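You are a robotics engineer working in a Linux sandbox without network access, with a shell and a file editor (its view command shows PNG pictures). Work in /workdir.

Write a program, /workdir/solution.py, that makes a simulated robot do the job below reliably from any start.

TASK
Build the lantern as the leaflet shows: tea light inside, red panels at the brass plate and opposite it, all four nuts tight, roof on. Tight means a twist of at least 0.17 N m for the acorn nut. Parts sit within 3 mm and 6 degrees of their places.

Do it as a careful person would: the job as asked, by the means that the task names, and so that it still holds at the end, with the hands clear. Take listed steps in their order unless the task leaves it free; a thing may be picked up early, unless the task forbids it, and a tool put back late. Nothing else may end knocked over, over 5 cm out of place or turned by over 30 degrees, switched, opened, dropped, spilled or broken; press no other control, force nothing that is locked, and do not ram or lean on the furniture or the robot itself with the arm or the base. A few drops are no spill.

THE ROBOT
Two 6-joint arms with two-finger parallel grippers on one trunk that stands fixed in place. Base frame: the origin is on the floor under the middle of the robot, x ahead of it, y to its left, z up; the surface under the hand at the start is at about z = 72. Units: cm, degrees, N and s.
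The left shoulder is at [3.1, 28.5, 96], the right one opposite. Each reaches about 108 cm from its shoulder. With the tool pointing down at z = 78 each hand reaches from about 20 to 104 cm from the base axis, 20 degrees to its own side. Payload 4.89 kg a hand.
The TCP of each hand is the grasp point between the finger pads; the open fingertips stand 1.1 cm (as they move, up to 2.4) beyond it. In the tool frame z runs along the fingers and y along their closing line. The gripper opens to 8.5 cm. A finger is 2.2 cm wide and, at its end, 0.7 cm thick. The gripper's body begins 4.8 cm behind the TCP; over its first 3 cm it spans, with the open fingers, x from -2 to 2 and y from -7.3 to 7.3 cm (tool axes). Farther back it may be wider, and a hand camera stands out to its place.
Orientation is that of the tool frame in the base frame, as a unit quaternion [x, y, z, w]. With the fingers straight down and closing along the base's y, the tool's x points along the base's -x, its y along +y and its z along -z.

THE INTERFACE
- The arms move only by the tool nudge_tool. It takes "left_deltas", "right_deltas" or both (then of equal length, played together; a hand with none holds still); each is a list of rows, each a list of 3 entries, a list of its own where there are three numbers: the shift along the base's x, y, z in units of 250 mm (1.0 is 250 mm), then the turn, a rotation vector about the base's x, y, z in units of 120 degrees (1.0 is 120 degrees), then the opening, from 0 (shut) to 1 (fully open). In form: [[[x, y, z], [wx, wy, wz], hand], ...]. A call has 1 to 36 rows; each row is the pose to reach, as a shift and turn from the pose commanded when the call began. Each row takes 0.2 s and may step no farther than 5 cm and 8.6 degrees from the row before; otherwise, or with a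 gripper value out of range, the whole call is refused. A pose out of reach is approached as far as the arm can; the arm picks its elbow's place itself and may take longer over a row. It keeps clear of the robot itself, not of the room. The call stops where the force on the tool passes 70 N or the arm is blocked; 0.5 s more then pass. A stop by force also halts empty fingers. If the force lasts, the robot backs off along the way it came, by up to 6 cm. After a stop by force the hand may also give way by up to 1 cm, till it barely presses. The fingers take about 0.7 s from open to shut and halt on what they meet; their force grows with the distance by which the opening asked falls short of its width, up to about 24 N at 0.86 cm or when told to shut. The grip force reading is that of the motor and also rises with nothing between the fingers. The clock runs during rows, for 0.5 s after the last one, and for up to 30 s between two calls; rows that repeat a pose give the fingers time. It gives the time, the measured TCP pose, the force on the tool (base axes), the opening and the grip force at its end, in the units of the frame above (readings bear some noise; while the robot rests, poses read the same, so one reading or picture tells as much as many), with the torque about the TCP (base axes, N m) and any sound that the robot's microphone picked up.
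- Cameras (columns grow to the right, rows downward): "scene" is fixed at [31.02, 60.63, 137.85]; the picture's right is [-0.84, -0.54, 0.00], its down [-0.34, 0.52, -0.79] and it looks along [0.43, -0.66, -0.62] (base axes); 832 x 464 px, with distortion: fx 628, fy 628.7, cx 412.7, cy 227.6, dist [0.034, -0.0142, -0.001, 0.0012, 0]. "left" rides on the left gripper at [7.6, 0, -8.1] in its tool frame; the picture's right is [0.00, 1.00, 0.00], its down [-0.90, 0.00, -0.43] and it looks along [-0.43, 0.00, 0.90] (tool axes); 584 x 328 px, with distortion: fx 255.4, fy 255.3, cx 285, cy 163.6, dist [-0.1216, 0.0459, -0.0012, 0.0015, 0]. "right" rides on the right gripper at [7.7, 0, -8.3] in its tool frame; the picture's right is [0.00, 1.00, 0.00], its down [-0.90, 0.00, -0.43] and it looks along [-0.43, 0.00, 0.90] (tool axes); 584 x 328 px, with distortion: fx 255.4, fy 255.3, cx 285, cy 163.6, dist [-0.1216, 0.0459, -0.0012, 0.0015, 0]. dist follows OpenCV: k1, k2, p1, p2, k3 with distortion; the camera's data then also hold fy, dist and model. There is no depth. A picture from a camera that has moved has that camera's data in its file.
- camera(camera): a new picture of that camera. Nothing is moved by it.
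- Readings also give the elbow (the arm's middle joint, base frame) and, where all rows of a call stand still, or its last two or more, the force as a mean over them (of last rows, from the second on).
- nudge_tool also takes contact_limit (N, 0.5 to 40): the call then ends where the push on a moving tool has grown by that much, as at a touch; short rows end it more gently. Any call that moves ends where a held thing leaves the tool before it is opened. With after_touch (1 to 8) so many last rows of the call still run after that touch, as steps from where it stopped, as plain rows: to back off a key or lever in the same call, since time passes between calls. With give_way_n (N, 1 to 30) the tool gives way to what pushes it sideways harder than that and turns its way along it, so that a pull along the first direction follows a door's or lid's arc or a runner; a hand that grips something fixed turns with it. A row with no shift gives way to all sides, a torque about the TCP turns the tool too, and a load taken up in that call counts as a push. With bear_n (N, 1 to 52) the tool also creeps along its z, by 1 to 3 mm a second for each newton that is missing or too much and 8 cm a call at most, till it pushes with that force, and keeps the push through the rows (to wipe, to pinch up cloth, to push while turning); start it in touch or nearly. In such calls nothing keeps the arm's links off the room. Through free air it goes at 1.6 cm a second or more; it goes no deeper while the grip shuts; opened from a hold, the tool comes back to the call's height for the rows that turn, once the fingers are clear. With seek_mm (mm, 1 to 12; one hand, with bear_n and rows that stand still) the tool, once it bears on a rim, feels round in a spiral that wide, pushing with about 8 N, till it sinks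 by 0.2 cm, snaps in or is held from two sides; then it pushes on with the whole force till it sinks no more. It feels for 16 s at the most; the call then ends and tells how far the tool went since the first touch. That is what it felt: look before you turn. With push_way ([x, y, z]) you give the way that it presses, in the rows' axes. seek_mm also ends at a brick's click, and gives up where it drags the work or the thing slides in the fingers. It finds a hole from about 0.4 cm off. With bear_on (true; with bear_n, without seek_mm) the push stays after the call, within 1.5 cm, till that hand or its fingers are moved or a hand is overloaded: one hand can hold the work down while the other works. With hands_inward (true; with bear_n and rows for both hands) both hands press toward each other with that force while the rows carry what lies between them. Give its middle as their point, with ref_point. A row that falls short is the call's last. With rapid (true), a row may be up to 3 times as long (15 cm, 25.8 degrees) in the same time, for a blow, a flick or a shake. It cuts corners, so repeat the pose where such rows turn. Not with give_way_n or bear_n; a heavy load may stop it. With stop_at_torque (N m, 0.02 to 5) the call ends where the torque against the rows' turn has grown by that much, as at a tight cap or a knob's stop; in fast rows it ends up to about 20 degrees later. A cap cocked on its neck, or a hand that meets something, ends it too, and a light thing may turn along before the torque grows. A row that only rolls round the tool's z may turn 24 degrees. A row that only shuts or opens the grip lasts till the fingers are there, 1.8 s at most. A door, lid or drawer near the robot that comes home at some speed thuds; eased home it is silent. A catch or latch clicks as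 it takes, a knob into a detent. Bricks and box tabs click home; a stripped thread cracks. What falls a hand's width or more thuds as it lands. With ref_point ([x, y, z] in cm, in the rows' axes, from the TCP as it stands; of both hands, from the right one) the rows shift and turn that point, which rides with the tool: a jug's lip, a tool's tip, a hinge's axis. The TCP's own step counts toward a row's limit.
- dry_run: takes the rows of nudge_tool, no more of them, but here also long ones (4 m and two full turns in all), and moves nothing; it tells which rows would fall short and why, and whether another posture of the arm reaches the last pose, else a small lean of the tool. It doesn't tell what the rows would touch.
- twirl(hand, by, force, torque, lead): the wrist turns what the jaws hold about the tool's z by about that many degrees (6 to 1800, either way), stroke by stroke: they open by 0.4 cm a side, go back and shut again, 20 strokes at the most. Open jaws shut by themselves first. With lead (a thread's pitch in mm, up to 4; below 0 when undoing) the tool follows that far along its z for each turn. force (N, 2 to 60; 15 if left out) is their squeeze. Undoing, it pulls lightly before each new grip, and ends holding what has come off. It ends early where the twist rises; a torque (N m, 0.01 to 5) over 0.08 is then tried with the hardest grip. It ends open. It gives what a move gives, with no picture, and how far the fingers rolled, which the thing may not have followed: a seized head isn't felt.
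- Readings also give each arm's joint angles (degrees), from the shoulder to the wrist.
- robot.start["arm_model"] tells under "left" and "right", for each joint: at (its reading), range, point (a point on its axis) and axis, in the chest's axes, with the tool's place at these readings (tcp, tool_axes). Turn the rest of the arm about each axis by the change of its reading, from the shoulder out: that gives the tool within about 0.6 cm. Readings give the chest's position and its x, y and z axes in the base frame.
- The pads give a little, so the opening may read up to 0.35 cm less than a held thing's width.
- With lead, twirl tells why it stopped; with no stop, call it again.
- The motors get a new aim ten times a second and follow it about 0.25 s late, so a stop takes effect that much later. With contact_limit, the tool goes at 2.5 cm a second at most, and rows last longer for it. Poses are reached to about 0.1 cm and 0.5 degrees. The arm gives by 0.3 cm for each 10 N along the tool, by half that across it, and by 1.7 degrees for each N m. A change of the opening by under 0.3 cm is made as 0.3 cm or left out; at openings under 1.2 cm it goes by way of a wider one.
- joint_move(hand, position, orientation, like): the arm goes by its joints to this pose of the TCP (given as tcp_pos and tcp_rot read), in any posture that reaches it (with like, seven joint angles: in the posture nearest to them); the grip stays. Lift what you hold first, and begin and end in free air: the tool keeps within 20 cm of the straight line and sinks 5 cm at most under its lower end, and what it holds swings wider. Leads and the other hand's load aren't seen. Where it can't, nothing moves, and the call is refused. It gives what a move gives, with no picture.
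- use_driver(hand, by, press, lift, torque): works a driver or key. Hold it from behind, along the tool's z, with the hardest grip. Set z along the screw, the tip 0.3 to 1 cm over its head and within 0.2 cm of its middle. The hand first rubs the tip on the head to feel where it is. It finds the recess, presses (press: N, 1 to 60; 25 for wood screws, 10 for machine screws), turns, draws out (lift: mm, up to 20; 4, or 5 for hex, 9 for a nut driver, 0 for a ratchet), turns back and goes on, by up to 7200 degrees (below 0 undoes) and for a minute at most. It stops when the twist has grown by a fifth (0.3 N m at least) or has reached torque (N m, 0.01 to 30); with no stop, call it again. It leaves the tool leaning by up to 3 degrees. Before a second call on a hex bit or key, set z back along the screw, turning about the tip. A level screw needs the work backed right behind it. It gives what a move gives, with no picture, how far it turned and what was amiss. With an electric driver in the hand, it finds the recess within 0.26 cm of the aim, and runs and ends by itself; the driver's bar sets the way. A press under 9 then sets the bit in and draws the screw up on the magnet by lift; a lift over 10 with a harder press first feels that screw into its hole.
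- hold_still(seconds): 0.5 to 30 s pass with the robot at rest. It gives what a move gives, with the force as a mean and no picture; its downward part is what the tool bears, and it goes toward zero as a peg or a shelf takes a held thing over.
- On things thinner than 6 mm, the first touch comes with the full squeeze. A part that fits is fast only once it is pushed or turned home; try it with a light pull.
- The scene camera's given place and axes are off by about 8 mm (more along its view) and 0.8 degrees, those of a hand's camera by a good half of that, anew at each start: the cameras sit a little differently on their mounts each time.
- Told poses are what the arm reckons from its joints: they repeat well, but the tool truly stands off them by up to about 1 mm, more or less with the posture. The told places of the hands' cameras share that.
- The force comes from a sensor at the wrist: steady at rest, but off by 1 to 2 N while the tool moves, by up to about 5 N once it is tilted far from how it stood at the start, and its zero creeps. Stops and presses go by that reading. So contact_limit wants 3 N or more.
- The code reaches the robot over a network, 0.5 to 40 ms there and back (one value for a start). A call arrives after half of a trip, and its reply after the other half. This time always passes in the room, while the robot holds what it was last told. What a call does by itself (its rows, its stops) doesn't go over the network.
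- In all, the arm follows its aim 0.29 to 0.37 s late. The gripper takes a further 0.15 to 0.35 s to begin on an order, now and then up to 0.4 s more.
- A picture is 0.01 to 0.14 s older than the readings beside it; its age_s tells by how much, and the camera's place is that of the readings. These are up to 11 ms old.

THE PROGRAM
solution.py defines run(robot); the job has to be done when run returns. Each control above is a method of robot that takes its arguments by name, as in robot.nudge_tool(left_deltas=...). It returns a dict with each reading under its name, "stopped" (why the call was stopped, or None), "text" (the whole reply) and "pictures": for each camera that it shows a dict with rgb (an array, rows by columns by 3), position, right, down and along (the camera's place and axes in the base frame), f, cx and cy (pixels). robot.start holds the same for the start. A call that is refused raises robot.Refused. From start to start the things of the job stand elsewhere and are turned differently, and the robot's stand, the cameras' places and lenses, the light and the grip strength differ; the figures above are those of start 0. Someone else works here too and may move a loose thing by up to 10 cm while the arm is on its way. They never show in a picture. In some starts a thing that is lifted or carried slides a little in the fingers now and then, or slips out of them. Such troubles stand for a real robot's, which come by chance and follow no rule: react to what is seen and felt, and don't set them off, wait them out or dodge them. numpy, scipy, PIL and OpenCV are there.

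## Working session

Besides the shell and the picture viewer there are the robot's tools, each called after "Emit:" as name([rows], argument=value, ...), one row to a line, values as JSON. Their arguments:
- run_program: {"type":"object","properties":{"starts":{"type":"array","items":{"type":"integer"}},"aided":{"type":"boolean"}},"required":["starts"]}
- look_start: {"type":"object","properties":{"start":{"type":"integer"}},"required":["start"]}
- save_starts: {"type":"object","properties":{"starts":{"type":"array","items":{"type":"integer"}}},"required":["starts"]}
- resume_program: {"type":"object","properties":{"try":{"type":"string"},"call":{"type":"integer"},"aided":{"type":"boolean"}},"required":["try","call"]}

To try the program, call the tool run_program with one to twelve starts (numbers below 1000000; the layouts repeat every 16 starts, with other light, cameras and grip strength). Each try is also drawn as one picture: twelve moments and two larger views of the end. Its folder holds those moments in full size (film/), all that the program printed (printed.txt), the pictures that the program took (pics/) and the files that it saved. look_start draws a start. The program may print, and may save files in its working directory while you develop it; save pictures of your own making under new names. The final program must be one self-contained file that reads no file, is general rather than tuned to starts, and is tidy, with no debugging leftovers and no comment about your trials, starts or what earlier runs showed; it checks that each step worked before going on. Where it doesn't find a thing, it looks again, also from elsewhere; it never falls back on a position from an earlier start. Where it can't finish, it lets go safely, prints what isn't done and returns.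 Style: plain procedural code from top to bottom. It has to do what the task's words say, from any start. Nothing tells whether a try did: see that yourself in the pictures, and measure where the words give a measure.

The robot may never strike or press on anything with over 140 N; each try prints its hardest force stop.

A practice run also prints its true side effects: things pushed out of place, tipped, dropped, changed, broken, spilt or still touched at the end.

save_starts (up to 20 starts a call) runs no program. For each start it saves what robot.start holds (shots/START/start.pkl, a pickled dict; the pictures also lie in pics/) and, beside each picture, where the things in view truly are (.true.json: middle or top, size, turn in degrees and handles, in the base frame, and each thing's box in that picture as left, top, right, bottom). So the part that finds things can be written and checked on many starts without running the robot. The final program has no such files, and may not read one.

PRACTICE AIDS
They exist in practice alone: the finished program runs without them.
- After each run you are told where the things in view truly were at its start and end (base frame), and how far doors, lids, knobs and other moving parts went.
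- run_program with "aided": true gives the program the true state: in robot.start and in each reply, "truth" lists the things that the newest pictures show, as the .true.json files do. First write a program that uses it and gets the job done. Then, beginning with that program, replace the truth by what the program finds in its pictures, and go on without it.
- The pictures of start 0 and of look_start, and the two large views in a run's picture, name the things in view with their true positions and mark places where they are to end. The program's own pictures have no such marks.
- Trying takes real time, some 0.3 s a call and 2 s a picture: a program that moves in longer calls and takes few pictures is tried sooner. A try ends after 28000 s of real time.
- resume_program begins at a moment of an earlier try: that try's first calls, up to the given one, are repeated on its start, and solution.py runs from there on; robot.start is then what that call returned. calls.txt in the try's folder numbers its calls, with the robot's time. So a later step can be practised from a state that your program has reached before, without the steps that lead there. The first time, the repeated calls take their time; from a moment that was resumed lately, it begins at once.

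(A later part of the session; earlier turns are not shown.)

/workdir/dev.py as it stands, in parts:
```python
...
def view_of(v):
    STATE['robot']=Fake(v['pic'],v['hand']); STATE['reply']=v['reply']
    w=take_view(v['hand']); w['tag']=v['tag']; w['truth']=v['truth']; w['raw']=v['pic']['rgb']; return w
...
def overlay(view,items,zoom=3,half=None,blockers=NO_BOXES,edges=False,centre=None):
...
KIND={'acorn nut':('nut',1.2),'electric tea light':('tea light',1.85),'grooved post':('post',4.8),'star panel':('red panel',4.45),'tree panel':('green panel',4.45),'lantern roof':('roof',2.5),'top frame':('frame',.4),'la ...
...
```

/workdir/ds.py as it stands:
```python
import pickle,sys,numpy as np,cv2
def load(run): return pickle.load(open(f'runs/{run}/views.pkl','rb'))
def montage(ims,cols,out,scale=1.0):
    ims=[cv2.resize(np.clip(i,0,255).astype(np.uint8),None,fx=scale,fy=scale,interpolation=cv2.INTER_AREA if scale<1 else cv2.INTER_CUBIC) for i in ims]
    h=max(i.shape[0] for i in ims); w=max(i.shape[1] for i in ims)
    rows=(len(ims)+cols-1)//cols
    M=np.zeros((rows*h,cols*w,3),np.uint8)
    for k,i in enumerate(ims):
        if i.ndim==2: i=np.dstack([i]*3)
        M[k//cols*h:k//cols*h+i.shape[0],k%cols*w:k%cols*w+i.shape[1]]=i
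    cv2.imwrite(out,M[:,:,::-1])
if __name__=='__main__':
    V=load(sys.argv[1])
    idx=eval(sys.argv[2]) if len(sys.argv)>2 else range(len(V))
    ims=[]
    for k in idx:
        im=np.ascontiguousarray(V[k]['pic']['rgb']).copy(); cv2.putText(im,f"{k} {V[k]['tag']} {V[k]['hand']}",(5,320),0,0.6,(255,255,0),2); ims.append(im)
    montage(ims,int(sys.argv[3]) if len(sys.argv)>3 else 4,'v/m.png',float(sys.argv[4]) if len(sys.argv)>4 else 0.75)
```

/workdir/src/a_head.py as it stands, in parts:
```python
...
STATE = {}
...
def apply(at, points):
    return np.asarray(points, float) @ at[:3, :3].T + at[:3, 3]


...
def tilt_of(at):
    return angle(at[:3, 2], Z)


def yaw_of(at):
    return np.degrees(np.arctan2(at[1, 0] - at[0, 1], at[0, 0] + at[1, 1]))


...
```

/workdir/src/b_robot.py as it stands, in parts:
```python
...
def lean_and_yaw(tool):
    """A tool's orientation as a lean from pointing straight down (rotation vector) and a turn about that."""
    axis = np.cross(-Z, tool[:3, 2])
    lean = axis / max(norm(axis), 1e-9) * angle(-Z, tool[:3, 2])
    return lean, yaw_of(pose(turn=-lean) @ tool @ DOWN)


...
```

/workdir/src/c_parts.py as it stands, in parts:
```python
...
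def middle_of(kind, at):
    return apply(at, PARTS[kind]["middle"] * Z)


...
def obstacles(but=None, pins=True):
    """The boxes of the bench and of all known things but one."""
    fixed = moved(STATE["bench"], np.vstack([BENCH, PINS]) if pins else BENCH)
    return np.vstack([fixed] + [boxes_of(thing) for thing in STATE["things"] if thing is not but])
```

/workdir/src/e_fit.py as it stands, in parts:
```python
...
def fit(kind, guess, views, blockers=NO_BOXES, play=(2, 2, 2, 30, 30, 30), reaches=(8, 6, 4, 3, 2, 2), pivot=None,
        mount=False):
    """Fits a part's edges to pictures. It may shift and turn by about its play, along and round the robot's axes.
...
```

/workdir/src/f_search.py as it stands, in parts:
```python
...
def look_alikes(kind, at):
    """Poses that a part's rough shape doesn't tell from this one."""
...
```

```bash
cd /workdir && cat src/i_job.py src/z_dev.py dev.py
```

```text
# --------------------------------------------------------------------------------------- handling the parts

def feel_toward(hand, goal, step=0.4, limit=6):
    """Moves gently till the hand touches something. Returns how far it is left from the goal."""
    stopped = move(hand, goal, step=step, contact_limit=limit)
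    if stopped and "as much as was asked" not in stopped:
        raise Trouble(stopped)
    return distance(tool_of(hand), goal)


def check_grip(hand, thing):
    width = thing["grip"]["width"]
    if not max(width - 0.45, 0.12) < reading(hand, "opening") < width + 0.45:
        raise Trouble(f"the {thing['kind']} is not between the fingers")


def pick(thing, plan, views):
    hand, grip, kind = plan["hand"], plan["grip"], thing["kind"]
    free_the_bench_for(hand)
    set_opening(hand, plan["opening"])
    travel(hand, plan["at"] @ grip["pose"] @ pose(-5 * Z))
    view, blockers = take_view(hand), obstacles(thing)[2:]
    at, _ = fit(kind, plan["at"], views + [view] * 2, blockers, (0.3, 0.3, 0.03, 0.3, 0.3, 3), (3, 2, 2))
    if fit(kind, at, [view], blockers, (0.1, 0.1, 0.1, 1, 1, 1), (3, 3))[1] < 0.25:
        raise Trouble(f"the {kind} has been moved")
    tool = at @ grip["pose"]
    if feel_toward(hand, tool @ pose(-2.5 * Z), 0.5) > 0.3 or feel_toward(hand, tool, 0.25, 5) > 0.3:
        raise Trouble(f"the fingers met something on their way to the {kind}")
    set_opening(hand, 0)
    in_hand = inv(tool_of(hand)) @ at
    thing.update(grip=grip, in_hand=shifted(in_hand, -apply(in_hand, grip["point"])[1] * Y))
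    check_grip(hand, thing)
    STATE["held"] = hand, thing
    rises = (rise for rise in np.arange(1.5, 13, 0.5)
             if gap(moved(shifted(at, rise * Z), PARTS[kind]["boxes"]), obstacles(thing)) > 0.6)
    if feel_toward(hand, within_reach(hand, shifted(tool_of(hand), next(rises, 3) * Z)), 0.5, 15) > 0.5:
        raise Trouble(f"the {kind} is caught")


def line_up(hand, thing, target):
    """Looks how the thing sits in the hand and where its target is now. Returns the tool's pose for the target."""
    kind, tool, view = thing["kind"], tool_of(hand), take_view(hand)
    check_grip(hand, thing)
    guess, others = tool @ thing["in_hand"], obstacles(thing)
    turn = 10 if kind == "roof" else 1.5
    found = [fit(kind, guess, [view], others[2:], play, pivot=apply(guess, thing["grip"]["point"]))
             for play in ((0.03, 0.03, 0.5, 1, 1, turn), (0.3, 0.3, 0.5, 10, 10, 10))]
    at, share = found[int(found[1][1] > found[0][1] + 0.1)]
    if share > 0.3:
        thing["in_hand"] = inv(tool) @ at
    goal = target["at"]
    if target["slot"] is not None:
        blockers = np.vstack([moved(at, PARTS[kind]["boxes"])] + [boxes_of(t) for t in STATE["things"] if t is not thing])
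        base, _ = fit("base", STATE["base"], [view], blockers, (0.1, 0.1, 0.01, 0, 0, 0.7), (4, 3, 2, 2))
        goal = base @ inv(STATE["base"]) @ goal
    return goal @ inv(thing["in_hand"])


def lower_into_place(hand, thing, seat, entry):
    """Lowers a held part, and feels round for the way in where it catches. Returns whether it went home."""
    move(hand, shifted(seat, (entry + 1.2) * Z), step=0.5)
    for _ in range(3):
        feel_toward(hand, placed(tool_of(hand), [*tool_of(hand)[:2, 3], seat[2, 3] - 0.4]), 0.22)
        if tool_of(hand)[2, 3] < seat[2, 3] + min(0.35, entry / 2):
            return True
        height = tool_of(hand)[2, 3]
        follow(hand, [tool_of(hand)], rest=2, bear_n=7, seek_mm=3, push_way=[0, 0, -1])
        check_grip(hand, thing)
        if tool_of(hand)[2, 3] > height - 0.15:
            return False
    return False


def put(thing, plan):
    hand, target, kind = plan["hand"], plan["target"], thing["kind"]
    hover = shifted(target["at"] @ inv(thing["in_hand"]), (target["entry"] + 2.5) * Z)
    travel(hand, hover, thing)
    for _ in range(3):
        seat = line_up(hand, thing, target)
        if target["slot"] is None or kind == "nut":
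            move(hand, shifted(seat, (target["entry"] + 1) * Z), step=0.5)
            feel_toward(hand, shifted(seat, -0.2 * Z), 0.15, 4)
            break
        if lower_into_place(hand, thing, seat, target["entry"]):
            break
        feel_toward(hand, placed(tool_of(hand), [*tool_of(hand)[:2, 3], hover[2, 3]]), 0.5, 15)
    else:
        raise Trouble(f"the {kind} does not go into its place")
    if kind == "nut" and target["slot"] is not None:
        start_thread(hand, thing)
    let_go(hand, thing, target["opening"])


def let_go(hand, thing, opening):
    thing["at"] = tool_of(hand) @ thing["in_hand"]
    set_opening(hand, opening)
    STATE["held"] = None
    move(hand, tool_of(hand) @ pose(-5 * Z), step=1)


def seated_slot(thing):
    """The free place that a thing sits in, or None."""
    kind = thing["kind"]
    for index in free_slots(kind):
        for at in equal_poses(kind, thing["at"], True):
            error = inv(STATE["base"] @ SLOTS[kind][index]) @ at
            off = middle_of(kind, error) - PARTS[kind]["middle"] * Z
            if kind == "nut" and norm(off[:2]) < 0.3 and -0.3 < off[2] < 1 and tilt_of(error) < 20:
                return index
            if norm(off) < 0.3 and (norm(turn_of(error)) if PARTS[kind]["period"] else tilt_of(error)) < 6:
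                return index
    return None


# ------------------------------------------------------------------------------------------------ the nuts

TIGHT = 0.2


def round_about(point, tool, degrees):
    return pose(point, degrees * Z) @ shifted(tool, -point)


def arc(point, tool, degrees, step=7.5):
    return [round_about(point, tool, turn) for turn in np.linspace(0, degrees, int(abs(degrees) / step + 1.99))[1:]]


def start_thread(hand, nut):
    point, others = (tool_of(hand) @ nut["in_hand"])[:3, 3], obstacles(nut)
    path = list(itertools.takewhile(lambda tool: spare_reach(hand, tool) > 0 and gap(moved(tool, hand_boxes(2.4)), others) > 0,
                                    arc(point, tool_of(hand), -180)))
    if path:
        follow(hand, path, stop_at_torque=0.15)


def stroke_plan(nut):
    """The hand, the first pose and the angle of the longest and most upright strokes that turn a nut."""
    place, others, best = (STATE["base"] @ SLOTS["nut"][nut["slot"]])[:3, 3], obstacles(nut), (np.inf,)
    grips = grips_at((0, 0, 0.95), 2.4, (0.6, 0.45, 0.3), pitches=(0, 8, -8, 16, -16, 24, -24, 32, -32))
    for hand, grip in itertools.product(HANDS, grips):
        first, span = None, 0
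        for yaw in range(120, -121, -15) if grip["cost"] < best[0] else ():
            tool = pose(place, yaw * Z) @ grip["pose"]
            if spare_reach(hand, shifted(tool, 2 * Z)) < 0 or gap(moved(tool, hand_boxes(2.4)), others) < 0.15:
                first = None
                continue
            first, span = (tool, 0) if first is None else (first, span + 15)
            if span and span % 45 == 0:
                cost = 2 * grip["cost"] + 400 / span + effort(hand, first) / 4 + (hand != STATE["hand"]) / 2
                best = min(best, (cost, hand, first, span), key=lambda option: option[0])
    if len(best) == 1:
        raise Trouble("no hand can turn the nut")
    return best[1:]


def twist_on(hand, point):
    """The torque about an upright line through a point, as the wrist feels it."""
    lever = (tool_of(hand)[:3, 3] - point) / 100
    return reading(hand, "ft_torque")[2] + np.cross(lever, reading(hand, "ft_force"))[2]


def tighten(nut):
    hand, first, span = stroke_plan(nut)
    point, turned, seated = (STATE["base"] @ SLOTS["nut"][nut["slot"]])[:3, 3], 0, False
    free_the_bench_for(hand)
    set_opening(hand, 4.2)
    travel(hand, shifted(first, 2 * Z) @ pose(-2 * Z))
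    if feel_toward(hand, first, 0.3) > 0.3:
        raise Trouble("the fingers met something on their way to the nut")
    while turned < 4500:
        zero, twist = twist_on(hand, point), 0
        if not 2.0 < set_opening(hand, 0) < 2.9:
            raise Trouble("the nut is not between the fingers")
        if seated:
            for tool in arc(point, first, -min(span, 60), 3):
                follow(hand, [tool], rest=2)
                twist = twist_on(hand, point) - zero
                if twist > TIGHT:
                    break
        else:
            stopped = follow(hand, arc(point, first, -span), stop_at_torque=0.12)
        angle_made = lean_and_yaw(first)[1] - lean_and_yaw(tool_of(hand))[1]
        seated, turned = twist_on(hand, point) - zero > 0.08 or bool(stopped), turned + max(angle_made, 45)
        set_opening(hand, 4.2)
        if twist > TIGHT:
            move(hand, tool_of(hand) @ pose(-5 * Z), step=1)
            return
        follow(hand, arc(point, first, -angle_made, 20)[-2::-1] + [first], rest=1, rapid=True)
    raise Trouble("the nut does not come tight")


# ------------------------------------------------------------------------------------------------- the job

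def advance(kind):
    """Brings one more part of a kind into its place."""
    loose = [thing for thing in STATE["things"] if thing["kind"] == kind and thing["slot"] is None]
    if not loose:
        raise Trouble(f"no {kind} is to be seen")
    loose.sort(key=lambda thing: (thing["at"][2, 3] < STATE["base"][2, 3] + 5, thing["at"][0, 3]))
    thing = loose[STATE["setbacks"] // 2 % len(loose)]
    for _ in range(5):
        views = inspect(thing)
        thing["slot"] = seated_slot(thing)
        if thing["slot"] is not None:
            break
        plan = plan_for(thing)
        pick(thing, plan, views)
        put(thing, plan)
    else:
        raise Trouble(f"the {kind} does not stay in its place")
    if kind == "nut":
        try:
            tighten(thing)
        except Trouble:
            thing["slot"] = None
            raise


def make_safe():
    """Sets down what a hand still holds, and brings both hands up clear of the bench."""
    if STATE["held"]:
        hand, thing = STATE["held"]
        if reading(hand, "opening") > 0.12:
            shift(hand, -25 * Z, step=0.5, contact_limit=4)
            let_go(hand, thing, thing["grip"]["width"] + 1.2)
        STATE["held"] = None
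    for hand in HANDS:
        if tool_of(hand)[2, 3] < STATE["bench"][2, 3] + 20:
            set_opening(hand, max(STATE["opening"][hand], reading(hand, "opening") + 1.2))
            move(hand, tool_of(hand) @ pose(-4 * Z), step=1)
            move(hand, within_reach(hand, placed(tool_of(hand), [*tool_of(hand)[:2, 3], STATE["bench"][2, 3] + 21])), step=2)


def build():
    views = calibrate("right", find_base())
    left = overview("left", [(-10, 8, 44, 0), (2, 20, 40, 0)])
    learn_pine(left[0])
    find_brass_plate(views + calibrate("left", left))
    survey("tea light")
    for kind in SLOTS:
        STATE["setbacks"] = 0
        while free_slots(kind):
            try:
                if STATE["setbacks"]:
                    survey(kind)
                advance(kind)
                STATE["setbacks"] = 0
            except Trouble as trouble:
                print(f"Setback: {trouble}.")
                STATE["setbacks"] += 1
                if STATE["setbacks"] > 5:
                    raise
                make_safe()


def run(robot):
    STATE.update(robot=robot, reply=robot.start, opening=dict.fromkeys(HANDS, FULL_OPENING), held=None, hand="right",
                 mount_error={hand: np.eye(4) for hand in HANDS}, pine={}, bench=pose((76, 0, 73)), things=[],
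                 setbacks=0, random=np.random.default_rng(0))
    try:
        build()
        print("The lantern is built.")
    except Trouble as trouble:
        make_safe()
        print(f"Stopped: {trouble}. Not in place: {', '.join(kind for kind in SLOTS if free_slots(kind))}.")
    for hand in HANDS:
        travel(hand, PARKED[hand])


# ======== development hooks (not part of the final file)
import pickle, time, traceback, functools
np.set_printoptions(precision=2, suppress=True, linewidth=200)
DEV = {"views": [], "truth": [], "depth": 0, "t0": time.time()}
KIND = {'acorn nut': ('nut', 1.2), 'electric tea light': ('tea light', 1.85), 'grooved post': ('post', 4.8), 'star panel': ('red panel', 4.45),
        'tree panel': ('green panel', 4.45), 'lantern roof': ('roof', 2.5), 'top frame': ('frame', .4), 'lantern base': ('base', 6.15)}
def log(*a):
    with open('log.txt', 'a') as f: print(f"[{STATE['reply']['time_s']:.0f}s c{DEV.get('calls',0)} v{len(DEV['views'])}]" + ' ' * DEV['depth'], *a, file=f)
def vs_truth(kind, at):
    c = apply(at, dict(KIND.values())[kind] * Z)
    T = [t for t in DEV['truth'] if KIND.get(t['name'], [0])[0] == kind]
    out = f"{c} tilt {tilt_of(at):.0f} yaw {yaw_of(at):.1f}"
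    if T:
        t = min(T, key=lambda t: norm(c - t['centre'])); out += f" err {c - t['centre']} true tilt {t['tilt']} yaw {t['yaw']}"
    return out
def tp(T):
    l, y = lean_and_yaw(T); return f"{T[:3,3]} yaw {y:.0f} lean {l[:2].round(0)}"
class Spy:
    def __init__(s, robot): s.r = robot; s.start = robot.start; s.Refused = robot.Refused
    def __getattr__(s, name):
        def call(**k):
            r = getattr(s.r, name)(**k); DEV['calls'] = DEV.get('calls', 0) + 1
            if 'truth' in r and name == 'camera': DEV['truth'] = r['truth']
            if name == 'camera': DEV['pic'] = r['pictures'][k['camera']]
            elif r['stopped'] or 'seek_mm' in k or 'stop_at_torque' in k:
                h = 'left' if 'left_deltas' in k else 'right'; STATE['reply'] = r
                log('  >', {a: b for a, b in k.items() if 'deltas' not in a}, str(r['stopped'])[:150], tp(tool_of(h)), 'F', reading(h, 'ft_force'), 'T', reading(h, 'ft_torque'), 'o', reading(h, 'opening'))
            return r
        return call
def hook(name, after=None, before=None):
    f = globals()[name]
    @functools.wraps(f)
    def g(*a, **k):
        if before: before(*a, **k)
        t = time.process_time(); r = f(*a, **k); DEV['dt'] = time.process_time() - t
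        if after: after(r, *a, **k)
        return r
    globals()[name] = g
def snapshot():
    return {k: pickle.loads(pickle.dumps(v)) for k, v in STATE.items() if k not in ('robot', 'reply')}
def _view(w, hand):
    DEV['views'].append(dict(hand=hand, pic=DEV['pic'], truth=DEV['truth'], tag=DEV.get('tag', ''), call=DEV['calls'], state=snapshot(),
                             reply={k: v for k, v in STATE['reply'].items() if k not in ('pictures', 'truth')}))
hook('take_view', _view)
for n in ('calibrate', 'survey', 'inspect', 'pick', 'line_up'): hook(n, before=lambda *a, n=n, **k: DEV.update(tag=n))
hook('calibrate', lambda r, h, v: log('calibrated', h, vs_truth('base', STATE['bench']), STATE['mount_error'][h][:3, 3], turn_of(STATE['mount_error'][h]), 'pine', STATE['pine'][h]))
hook('survey', lambda r, k: log('survey', f"{DEV['dt']:.0f}s", 'missing', [k for k in SLOTS if missing(k)], '; '.join(f"{t['kind']} {middle_of(t['kind'],t['at']).round(1)} t{tilt_of(t['at']):.0f}" for t in STATE['things'] if t['slot'] is None)))
hook('inspect', lambda r, t: log('inspected', t['kind'], r[0]['hand'], f"q {DEV['q']:.2f}", vs_truth(t['kind'], t['at']), 'slot', seated_slot(t)))
hook('best_fit', lambda r, *a: DEV.update(q=r[1]))
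hook('plan_for', lambda p, t: log('plan', f"{DEV['dt']:.1f}s", p['hand'], f"cost {p['cost']:.1f} w {p['grip']['width']} o {p['opening']:.1f}/{p['target']['opening']:.1f}", tp(p['at'] @ p['grip']['pose']), '-> slot', p['target']['slot'], tp(p['target']['at'] @ p['grip']['pose'])))
hook('pick', lambda r, t, p, v: log('picked', 'o', reading(p['hand'], 'opening'), 'grip', reading(p['hand'], 'gripper_force')))
hook('line_up', lambda r, h, t, g: log('lined', vs_truth(t['kind'], tool_of(h) @ t['in_hand']), '| moved in hand', (tool_of(h) @ (t['in_hand'] - DEV['ih']))[:3, 3], 'target shift', (r @ t['in_hand'] - g['at'])[:3, 3]), lambda h, t, g: DEV.update(ih=t['in_hand']))
hook('stroke_plan', lambda r, n: log('strokes', r[0], tp(r[1]), r[2], f"{DEV['dt']:.1f}s"))
hook('tighten', lambda r, n: log('tight'))
hook('twist_on', lambda r, h, p: DEV.setdefault('tw', []).append(round(float(r), 2)))
hook('tighten', lambda r, n: log('twists', DEV.pop('tw')))
def _trouble(self, text): Exception.__init__(self, text); log('TROUBLE', text, '<', ' < '.join(f.name for f in traceback.extract_stack()[-2:-9:-1] if f.name != 'g'))
Trouble.__init__ = _trouble
_run = run
def run(robot):
    try: (globals().get('dev_run') or _run)(Spy(robot))
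    except Exception: log('CRASH', traceback.format_exc())
    finally:
        log('end', f"{time.time() - DEV['t0']:.0f}s real"); pickle.dump(DEV['views'], open('views.pkl', 'wb'))
import os,sys,pickle,time
for f in sorted(os.listdir('/workdir/src')):
    if f.endswith('.py') and f[0]<'y': exec(compile(open('/workdir/src/'+f).read(),f,'exec'))
from ds import load,montage
class Fake:
    def __init__(s,pic,hand): s.p={hand:pic}
    def camera(s,camera): return {'pictures':s.p}
def view_of(v):
    STATE['robot']=Fake(v['pic'],v['hand']); STATE['reply']=v['reply']
    w=take_view(v['hand']); w['tag']=v['tag']; w['truth']=v['truth']; w['raw']=v['pic']['rgb']; return w
STATE['mount_error']={h:np.eye(4) for h in HANDS}
np.set_printoptions(precision=2,suppress=True,linewidth=170)
def base_of(V):
    F=np.array([t for v in V for t in v['truth'] if 'frame' in t['name']][0]['centre']); B=F-[7,-27,0]; B[2]=72.9; return pose(B)
def overlay(view,items,zoom=3,half=None,blockers=NO_BOXES,edges=False,centre=None):
    kind,at=items[0]
    c=project(view,apply(at,[PARTS[kind]['middle']*Z]) if centre is None else np.array([centre]))[0]
    if half is None: half=int(np.abs(project(view,apply(at,np.vstack([h for h,_ in PARTS[kind]['hulls']])))-c).max()+12)
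    M=np.array([[zoom,0,(half-c[0])*zoom],[0,zoom,(half-c[1])*zoom]])
    im=cv2.warpAffine(np.ascontiguousarray(view['raw']),M,(int(2*half*zoom),)*2,flags=cv2.INTER_CUBIC)
    for kind,at in items:
        P,O,C=edge_points(view,kind,at,blockers)
        if not len(P): continue
        px=project(view,apply(at,P))
        for p in px@M[:,:2].T+M[:,2]: cv2.circle(im,tuple(np.round(p*8).astype(int)),8,(0,255,255),-1,cv2.LINE_AA,3)
        if edges:
            o,cl=find_edges(view,px,O,C,3)
            for p,w in zip((px+o[:,None]*O)@M[:,:2].T+M[:,2],cl):
                if w>.15: cv2.circle(im,tuple(np.round(p*8).astype(int)),8,(255,0,255),-1,cv2.LINE_AA,3)
    return im
def plane_view(view,at,xr,yr,ppc=20,grid=1,raw=True):
    """picture of plane z=0 of pose at; columns = x, rows = -y"""
    xs=np.arange(xr[0]*ppc,xr[1]*ppc+1)/ppc; ys=np.arange(yr[1]*ppc,yr[0]*ppc-1,-1)/ppc
    G=np.stack([*np.meshgrid(xs,ys),np.zeros((len(ys),len(xs)))],-1)
    px=project(view,apply(at,G.reshape(-1,3))).reshape(*G.shape[:2],2).astype(np.float32)
    im=cv2.remap(np.ascontiguousarray(view['raw']),px,None,cv2.INTER_CUBIC)
    if grid:
        o=im.copy()
        for x in np.arange(np.ceil(xr[0]/grid)*grid,xr[1]+.01,grid):
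            c=int(round((x-xr[0])*ppc)); cv2.line(o,(c,0),(c,len(ys)),(0,255,255),1); cv2.putText(im,f'{x:g}',(c-4,10),0,.33,(255,255,255),1)
        for y in np.arange(np.ceil(yr[0]/grid)*grid,yr[1]+.01,grid):
            r=int(round((yr[1]-y)*ppc)); cv2.line(o,(0,r),(len(xs),r),(0,255,255),1); cv2.putText(im,f'{y:g}',(0,r+3),0,.33,(255,255,255),1)
        im=cv2.addWeighted(im,.75,o,.25,0)
    return im
def views_of(s,run='016'):
    V=load(f'{run}_start{s}'); C=pickle.load(open('cal.pkl','rb'))
    for h in HANDS: STATE['mount_error'][h]=C[s,h]
    return [view_of(v) for v in V],base_of(V)
def crop(view,p,size,out=200):
    c=project(view,np.array([p],float))[0]; d=apply(inv(camera_of(view)),p)[2]
    half=size/2*255/d; z=out/2/half
    return cv2.warpAffine(np.ascontiguousarray(view['raw']),np.array([[z,0,(half-c[0])*z],[0,z,(half-c[1])*z]]),(out,out),flags=cv2.INTER_CUBIC)
def things_of(W):
    T=[]
    for w in W:
        for t in w['truth']:
            if 'centre' in t and not any(t['name']==u['name'] and norm(np.subtract(t['centre'],u['centre']))<.5 for u in T): T.append(t)
    return T
def best_views(W,p,n):
    ok=[w for w in W if in_sight(w,np.array([p],float)+1.3*np.vstack([np.eye(3),-np.eye(3)]),NO_BOXES).all()]
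    return sorted(ok,key=lambda w:norm(camera_of(w)[:3,3]-p))[:n]
KIND={'acorn nut':('nut',1.2),'electric tea light':('tea light',1.85),'grooved post':('post',4.8),'star panel':('red panel',4.45),'tree panel':('green panel',4.45),'lantern roof':('roof',2.5),'top frame':('frame',.4),'lantern base':('base',6.15)}
def true_pose(t): return pose(t['centre'],t['yaw']*Z)@pose(-KIND[t['name']][1]*Z)
def set_pine(W,B):
    STATE['pine']={}
    for h in HANDS:
        P=apply(B,[[x,y,0] for x in np.arange(-10.5,14,1) for y in (-10,10)])
        w=[w for w in W if w['hand']==h][0]; STATE['pine'][h]=np.median(sample(w['rgb'],project(w,P)[None])[0],axis=0)
CLEATS=np.vstack([moved(spin(t),box((6.5,7.8),(-3.1,3.1),(0,1.15))) for t in (0,90,180,270)]+[column(.3,1.8,11,r) for r in RODS])
```

```bash
cd /workdir && cat ds.py && cut -c1-200 runs/017_start4/log.txt | grep -v '  > ' | sed -n '1,200p' | awk 'NR>22' | head -50
```

```text
import pickle,sys,numpy as np,cv2
def load(run): return pickle.load(open(f'runs/{run}/views.pkl','rb'))
def montage(ims,cols,out,scale=1.0):
    ims=[cv2.resize(np.clip(i,0,255).astype(np.uint8),None,fx=scale,fy=scale,interpolation=cv2.INTER_AREA if scale<1 else cv2.INTER_CUBIC) for i in ims]
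    h=max(i.shape[0] for i in ims); w=max(i.shape[1] for i in ims)
    rows=(len(ims)+cols-1)//cols
    M=np.zeros((rows*h,cols*w,3),np.uint8)
    for k,i in enumerate(ims):
        if i.ndim==2: i=np.dstack([i]*3)
        M[k//cols*h:k//cols*h+i.shape[0],k%cols*w:k%cols*w+i.shape[1]]=i
    cv2.imwrite(out,M[:,:,::-1])
if __name__=='__main__':
    V=load(sys.argv[1])
    idx=eval(sys.argv[2]) if len(sys.argv)>2 else range(len(V))
    ims=[]
    for k in idx:
        im=np.ascontiguousarray(V[k]['pic']['rgb']).copy(); cv2.putText(im,f"{k} {V[k]['tag']} {V[k]['hand']}",(5,320),0,0.6,(255,255,0),2); ims.append(im)
    montage(ims,int(sys.argv[3]) if len(sys.argv)>3 else 4,'v/m.png',float(sys.argv[4]) if len(sys.argv)>4 else 0.75)
[292s c153 v53] inspected post left q 0.74 [66.28 -2.94 78.88] tilt 0 yaw 0.1 err [ 0.08  0.06 -0.02] true tilt 0 yaw -90.0 slot 2
[299s c157 v55] inspected post left q 0.77 [82.06 16.83 77.7 ] tilt 0 yaw 0.2 err [ 0.06  0.03 -0.  ] true tilt 0 yaw -90.0 slot None
[299s c157 v55] plan 0.2s left cost 5.8 w 2.0 o 4.4/4.4 [82.06 16.83 81.88] yaw 0 lean [-0.  0.] -> slot 3 [75.86 -2.97 83.06] yaw 0 lean [0. 0.]
[310s c164 v56] picked o 2.04 grip 36.7
[314s c166 v57] lined [75.85 -2.92 92.54] tilt 0 yaw -1.1 err [0.05 0.08 0.04] true tilt 0 yaw -91.0 | moved in hand [0.02 0.03 0.09] target shift [0.04 0.01 0.  ]
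[340s c176 v59] inspected post left q 0.72 [75.86 -2.98 78.88] tilt 0 yaw 90.9 err [ 0.06  0.02 -0.02] true tilt 0 yaw -89.0 slot 3
[347s c180 v61] inspected red panel left q 0.84 [64.09 28.35 77.33] tilt 180 yaw -71.2 err [0.09 0.05 0.03] true tilt 0 yaw -90.0 slot None
[347s c180 v61] TROUBLE there is no way to grip the red panel < plan_for < advance < build < run < run < <module>
[381s c204 v71] survey 11s missing [] frame [ 78.  -25.2  74.5] t0; roof [ 57.2 -28.5  74.1] t10; red panel [64.  28.3 77.6] t0; red panel [76.  28.3 77.6] t0; green panel [82.  28.3 77.3] t0; green p
[402s c209 v73] inspected red panel left q 0.94 [64.08 28.3  77.34] tilt 0 yaw 90.1 err [ 0.08 -0.    0.04] true tilt 0 yaw -90.0 slot None
[402s c209 v73] plan 0.1s left cost 7.4 w 0.3 o 2.7/2.7 [64.08 28.3  81.67] yaw 90 lean [0. 0.] -> slot 0 [66.25  1.82 83.46] yaw -90 lean [0. 0.]
[412s c216 v74] picked o 0.29 grip 31.6
[420s c219 v75] lined [66.28  1.86 90.74] tilt 0 yaw -90.6 err [ 0.08 -0.04  0.14] true tilt 0 yaw 90.0 | moved in hand [0.01 0.01 0.1 ] target shift [ 0.05 -0.01  0.  ]
[443s c229 v77] inspected red panel left q 0.91 [66.35  2.01 79.14] tilt 0 yaw -89.4 err [0.05 0.11 0.04] true tilt 0 yaw 91.0 slot 0
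[450s c233 v79] inspected red panel left q 0.85 [76.08 28.35 77.34] tilt 0 yaw 89.8 err [0.08 0.05 0.04] true tilt 0 yaw -90.0 slot None
[450s c233 v79] plan 0.1s left cost 7.1 w 0.3 o 2.7/2.7 [76.08 28.35 81.67] yaw 90 lean [-0.  0.] -> slot 1 [75.85  1.83 83.46] yaw -90 lean [0. 0.]
[463s c240 v80] picked o 0.29 grip 31.5
[466s c241 v80] TROUBLE stopped in row 15 (left hand): the held thing left the tool; the commanded pose is now the measured one < travel < put < advance < build < run < run < <module>
[499s c263 v90] survey 11s missing [] frame [ 78.  -25.2  74.5] t0; roof [ 57.2 -28.5  74.1] t10; green panel [82.  28.3 77.5] t3; green panel [70.  28.3 77.3] t0; nut [84.  -9.5 74.1] t0; nut [ 76.  
[520s c268 v92] inspected red panel left q 0.80 [79.12 19.13 74.29] tilt 81 yaw 36.2 err [ 0.12  0.03 -0.01] true tilt 81 yaw -136.0 slot None
[520s c268 v92] TROUBLE there is no way to grip the red panel < plan_for < advance < build < run < run < <module>
[556s c292 v102] survey 11s missing [] frame [ 78.  -25.2  74.5] t0; roof [ 57.2 -28.5  74.1] t10; green panel [82.  28.3 77.5] t3; green panel [70.1 28.4 77.3] t0; nut [84.  -9.5 74.1] t0; nut [ 76. 
[578s c297 v104] inspected red panel left q 0.82 [79.13 19.13 74.33] tilt 82 yaw 35.9 err [0.13 0.03 0.03] true tilt 81 yaw -136.0 slot None
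[578s c297 v104] TROUBLE there is no way to grip the red panel < plan_for < advance < build < run < run < <module>
[614s c321 v114] survey 11s missing [] frame [ 78.  -25.2  74.5] t0; roof [ 57.2 -28.5  74. ] t10; green panel [82.  28.3 77.5] t3; green panel [70.  28.4 77.3] t0; nut [84.  -9.5 74.1] t0; nut [ 76. 
[635s c326 v116] inspected red panel left q 0.82 [79.13 19.13 74.31] tilt 82 yaw 36.1 err [0.13 0.03 0.01] true tilt 81 yaw -136.0 slot None
[635s c326 v116] TROUBLE there is no way to grip the red panel < plan_for < advance < build < run < run < <module>
[670s c350 v126] survey 11s missing [] frame [ 78.  -25.2  74.5] t0; roof [ 57.2 -28.5  74.1] t10; green panel [82.  28.3 77.4] t3; green panel [70.  28.3 77.3] t0; nut [84.  -9.5 74.1] t0; nut [ 76. 
[691s c355 v128] inspected red panel left q 0.83 [79.13 19.12 74.4 ] tilt 82 yaw 36.1 err [0.13 0.02 0.1 ] true tilt 81 yaw -136.0 slot None
[691s c355 v128] TROUBLE there is no way to grip the red panel < plan_for < advance < build < run < run < <module>
[727s c379 v138] survey 12s missing [] frame [ 78.  -25.2  74.5] t0; roof [ 57.2 -28.5  74. ] t10; green panel [70.  28.4 77.3] t0; green panel [82.  28.3 77.5] t3; nut [84.  -9.5 74.1] t0; nut [ 70.2
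[749s c384 v140] inspected red panel left q 0.81 [79.14 19.13 74.34] tilt 81 yaw 36.0 err [0.14 0.03 0.04] true tilt 81 yaw -136.0 slot None
[749s c384 v140] TROUBLE there is no way to grip the red panel < plan_for < advance < build < run < run < <module>
[758s c389 v140] end 1133s real
```

```bash
cd /workdir && python3 ds.py 017_start2 63,64,99,100,109,110,129,130,103 3 1 && echo ok
```

```text
ok
```

View /workdir/v/m.png

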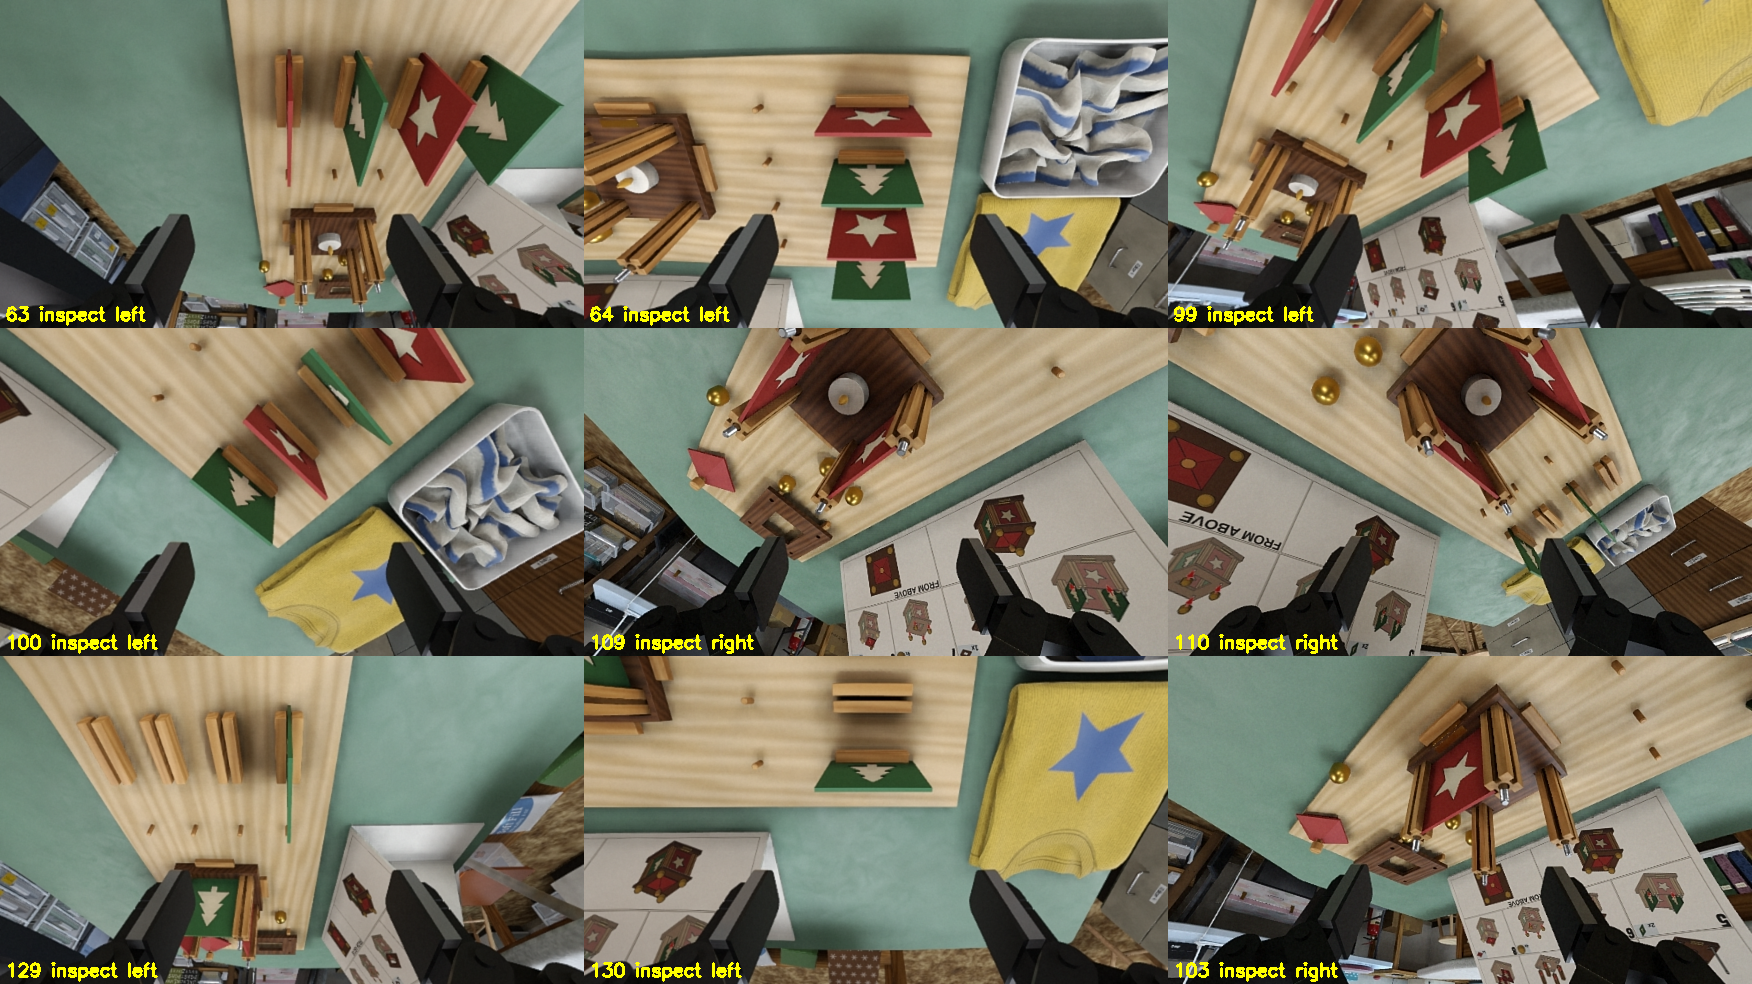

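```bash
cd /workdir
cat build.sh; cat t7.py; cat t6.py; python3 - <<'E'
import pickle
for s in range(16):
    d=pickle.load(open(f'shots/{s}/start.pkl','rb'))
    print(s,d['left_tcp_pos'],d['right_tcp_pos'],'truth' in d)
E
```

```text
#!/bin/bash
# build.sh [final | extra.py]
cd /workdir
if [ "$1" = final ]; then cat src/[a-x]*.py > solution.py; else cat src/[a-x]*.py src/z_dev.py $1 > solution.py; fi
python3 -m pyflakes solution.py 2>/dev/null; python3 -c "import solution"
exec(open('dev.py').read())
def tp(T):
    l, y = lean_and_yaw(T); return f"{T[:3,3]} yaw {y:.0f} lean {l[:2].round(0)}"
for s in map(int,sys.argv[1:]):
    W,B=views_of(s); set_pine(W,B); T=[t for t in things_of(W) if t['name'] in KIND and 'base' not in t['name']]
    STATE.update(bench=B,base=B,things=[],setbacks=0,random=np.random.default_rng(0),hand='right')
    for t in T:
        k=KIND[t['name']][0]; th={'kind':k,'at':true_pose(t),'slot':None}
        if t['tilt']: th['at']=pose(t['centre'],-t['tilt']*Y if k!='nut' else t['tilt']*Y)@pose(-KIND[t['name']][1]*Z)
        STATE['things'].append(th)
    for kind in SLOTS:
        for th in sorted([t for t in STATE['things'] if t['kind']==kind],key=lambda t:t['at'][0,3]):
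            while th['slot'] is None:
                t0=time.time(); p=plan_for(th)
                print(s,kind,f"{time.time()-t0:.1f}s", p['hand'], f"cost {p['cost']:.1f} w {p['grip']['width']} o {p['opening']:.1f}/{p['target']['opening']:.1f}", tp(p['at'] @ p['grip']['pose']), '-> slot', p['target']['slot'], tp(p['target']['at'] @ p['grip']['pose']))
                th['at']=p['target']['at']; th['slot']=p['target']['slot']
            if kind=='nut': t0=time.time(); r=stroke_plan(th); print('   strokes',r[0],tp(r[1]),r[2],f"{time.time()-t0:.1f}s")
exec(open('dev.py').read())
for s in map(int,sys.argv[1:]):
    W,B=views_of(s); set_pine(W,B); T=[t for t in things_of(W) if t['name'] in KIND]
    vs=[w for w in W if w['tag'] in('first','over')]
    STATE['bench']=pose((76,0,72.9)); STATE['things']=[]
    t=time.time(); P=likely_poses('base',vs,True,3)
    print(s,'base',[((a-B)[:3,3].round(1).tolist(),round(yaw_of(a)),round(float(fit('base',a,vs)[1]),2)) for a in P],round(time.time()-t,1))
    STATE['bench']=B@spin(-.18)
    for v in vs: del v['cells']
    for up in (True,False):
      for kind in ('frame','roof','red panel','green panel','post','tea light','nut'):
        t=time.time(); n=len(STATE['things'])
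        if not missing(kind): continue
        search(kind,vs,up); out=[]
        for th in STATE['things'][n:]:
            at=th['at']
            d,u=min(((norm(apply(at,KIND[u['name']][1]*Z)-u['centre']),u) for u in T if KIND[u['name']][0]==kind),key=lambda x:x[0])
            out.append(f"{th['share']:.2f}:{d:.1f}/{tilt_of(at):.0f}({u['tilt']})")
        print('  ',kind,' '.join(out),'MISSING'*missing(kind),f'{time.time()-t:.0f}s',end=';')
    print()
0 [52.97, 18.35, 102.91] [61.64, -30.44, 101.41] False
1 [67.75, 37.74, 101.05] [52.2, -20.45, 106.38] False
2 [63.56, 15.21, 98.24] [69.46, -36.66, 101.74] False
3 [50.67, 31.2, 103.69] [58.51, -18.18, 105.14] False
4 [39.17, 60.7, 99.12] [67.03, -34.89, 98.99] False
5 [60.83, 28.62, 101.24] [52.15, -20.55, 106.54] False
6 [67.13, 20.52, 101.26] [63.53, -24.98, 100.85] False
7 [53.2, 32.27, 102.79] [61.65, -20.82, 100.59] False
8 [68.47, 31.5, 97.45] [54.76, -12.16, 101.79] False
9 [67.61, 16.18, 97.96] [69.36, -33.84, 105.25] False
10 [60.71, 22.07, 106.35] [62.14, -27.87, 99.22] False
11 [61.45, 25.0, 104.37] [52.82, -18.74, 104.62] False
12 [37.75, 63.22, 99.16] [53.9, -15.55, 98.98] False
13 [60.55, 35.09, 102.78] [57.97, -17.82, 102.25] False
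14 [69.5, 38.68, 104.58] [65.86, -32.12, 105.49] False
15 [63.18, 35.13, 101.69] [59.61, -29.28, 103.01] False
```

```bash
cd /workdir && cat >> dev.py <<'E'
def restore(V,i):
    STATE.update(pickle.loads(pickle.dumps(V[i]['state']))); STATE['reply']=V[i]['reply']
def tp(T):
    l, y = lean_and_yaw(T); return f"{T[:3,3]} yaw {y:.0f} lean {l[:2].round(0)}"
def vs_truth(kind, at, truth):
    c = apply(at, dict(KIND.values())[kind] * Z)
    T = [t for t in truth if KIND.get(t['name'], [0])[0] == kind]
    out = f"{c} tilt {tilt_of(at):.0f} yaw {yaw_of(at):.1f}"
    if T:
        t = min(T, key=lambda t: norm(c - t['centre'])); out += f" err {c - t['centre']} true tilt {t['tilt']} yaw {t['yaw']}"
    return out
def nearest_thing(kind,p): return min((t for t in STATE['things'] if t['kind']==kind),key=lambda t:norm(middle_of(kind,t['at'])-p))
E
cat > t8.py <<'E'
exec(open('dev.py').read())
V=load('017_start2')
for kind,idx,p in (('post',(39,40),(75.8,-3.5,79)),('red panel',(109,110),(75.8,-8.3,79)),('red panel',(63,64),(64,18,77)),('green panel',(129,130),(82,18,77)),('green panel',(127,128),(71,-3.5,79))):
    restore(V,idx[0]); W=[view_of(V[i]) for i in idx]; th=nearest_thing(kind,np.array(p)); bl=obstacles(th)[2:]
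    print(kind,'prior',vs_truth(kind,th['at'],W[0]['truth']))
    for g in look_alikes(kind,th['at']):
        at,q=fit(kind,g,W,bl); print('   wide',f'{q:.2f}',vs_truth(kind,at,W[0]['truth']))
    at,q=fit(kind,th['at'],W,bl,(.15,.15,.1,1,1,2),(3,2,2)); print('   tight',f'{q:.2f}',vs_truth(kind,at,W[0]['truth']))
    if kind=='post': ims=[overlay(w,[(kind,at)],3,80,bl,True) for w in W]
montage(ims,2,'v/m.png')
E
python3 t8.py
```

```text
post prior [75.84 -3.49 78.97] tilt 0 yaw -0.4 err [ 0.04 -0.09  0.07] true tilt 0 yaw -91.0
   wide 0.51 [75.73 -3.44 79.27] tilt 0 yaw -2.5 err [-0.07 -0.04  0.37] true tilt 0 yaw -91.0
   wide 0.56 [75.77 -3.4  78.2 ] tilt 0 yaw -0.4 err [-0.03  0.   -0.7 ] true tilt 0 yaw -91.0
   wide 0.51 [75.73 -3.53 78.19] tilt 1 yaw 85.5 err [-0.07 -0.13 -0.71] true tilt 0 yaw -91.0
   tight 0.53 [75.76 -3.43 78.97] tilt 0 yaw -0.5 err [-0.04 -0.03  0.07] true tilt 0 yaw -91.0
red panel prior [75.86 -8.29 79.38] tilt 0 yaw -90.4 err [0.06 0.11 0.28] true tilt 0 yaw 90.0
   wide 0.88 [75.85 -8.31 79.26] tilt 1 yaw -90.3 err [0.05 0.09 0.16] true tilt 0 yaw 90.0
   wide 0.88 [75.85 -8.29 79.33] tilt 89 yaw -91.0 err [0.05 0.11 0.23] true tilt 0 yaw 90.0
   wide 0.88 [75.85 -8.31 79.26] tilt 179 yaw -53.0 err [0.05 0.09 0.16] true tilt 0 yaw 90.0
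   wide 0.88 [75.85 -8.29 79.33] tilt 91 yaw -89.6 err [0.05 0.11 0.23] true tilt 0 yaw 90.0
   tight 0.86 [75.82 -8.28 79.37] tilt 0 yaw -90.2 err [0.02 0.12 0.27] true tilt 0 yaw 90.0
red panel prior [63.99 18.19 77.58] tilt 0 yaw 90.2 err [-0.01 -0.11  0.28] true tilt 0 yaw -90.0
   wide 0.82 [63.98 18.24 77.43] tilt 0 yaw 89.9 err [-0.02 -0.06  0.13] true tilt 0 yaw -90.0
   wide 0.72 [63.98 17.92 77.73] tilt 90 yaw 89.5 err [-0.02 -0.38  0.43] true tilt 0 yaw -90.0
   wide 0.82 [63.98 18.24 77.43] tilt 180 yaw -68.2 err [-0.02 -0.06  0.13] true tilt 0 yaw -90.0
   wide 0.72 [63.98 17.92 77.73] tilt 90 yaw 90.2 err [-0.02 -0.38  0.43] true tilt 0 yaw -90.0
   tight 0.82 [63.98 18.24 77.51] tilt 0 yaw 89.8 err [-0.02 -0.06  0.21] true tilt 0 yaw -90.0
green panel prior [81.99 18.21 77.5 ] tilt 4 yaw 90.7 err [-0.01 -0.09  0.2 ] true tilt 0 yaw -90.0
   wide 0.78 [81.98 18.22 76.29] tilt 0 yaw 90.1 err [-0.02 -0.08 -1.01] true tilt 0 yaw -90.0
   wide 0.67 [82.05 18.08 76.84] tilt 86 yaw 89.5 err [ 0.05 -0.22 -0.46] true tilt 0 yaw -90.0
   wide 0.78 [81.98 18.22 76.29] tilt 180 yaw -135.4 err [-0.02 -0.08 -1.01] true tilt 0 yaw -90.0
   wide 0.67 [82.05 18.08 76.84] tilt 94 yaw 92.9 err [ 0.05 -0.22 -0.46] true tilt 0 yaw -90.0
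   tight 0.50 [81.91 18.15 77.47] tilt 4 yaw 90.8 err [-0.09 -0.15  0.17] true tilt 0 yaw -90.0
green panel prior [70.97 -3.5  78.94] tilt 0 yaw -0.0 err [-0.03 -0.1  -0.16] true tilt 0 yaw 180.0
   wide 0.58 [71.07 -3.53 79.16] tilt 1 yaw 0.2 err [ 0.07 -0.13  0.06] true tilt 0 yaw 180.0
   wide 0.37 [71.03 -3.36 79.42] tilt 90 yaw 2.5 err [0.03 0.04 0.32] true tilt 0 yaw 180.0
   wide 0.38 [71.09 -3.59 79.08] tilt 179 yaw -116.9 err [ 0.09 -0.19 -0.02] true tilt 0 yaw 180.0
   wide 0.40 [70.75 -3.34 79.44] tilt 90 yaw -4.1 err [-0.25  0.06  0.34] true tilt 0 yaw 180.0
   tight 0.33 [70.89 -3.56 78.9 ] tilt 0 yaw 0.3 err [-0.11 -0.16 -0.2 ] true tilt 0 yaw 180.0
```

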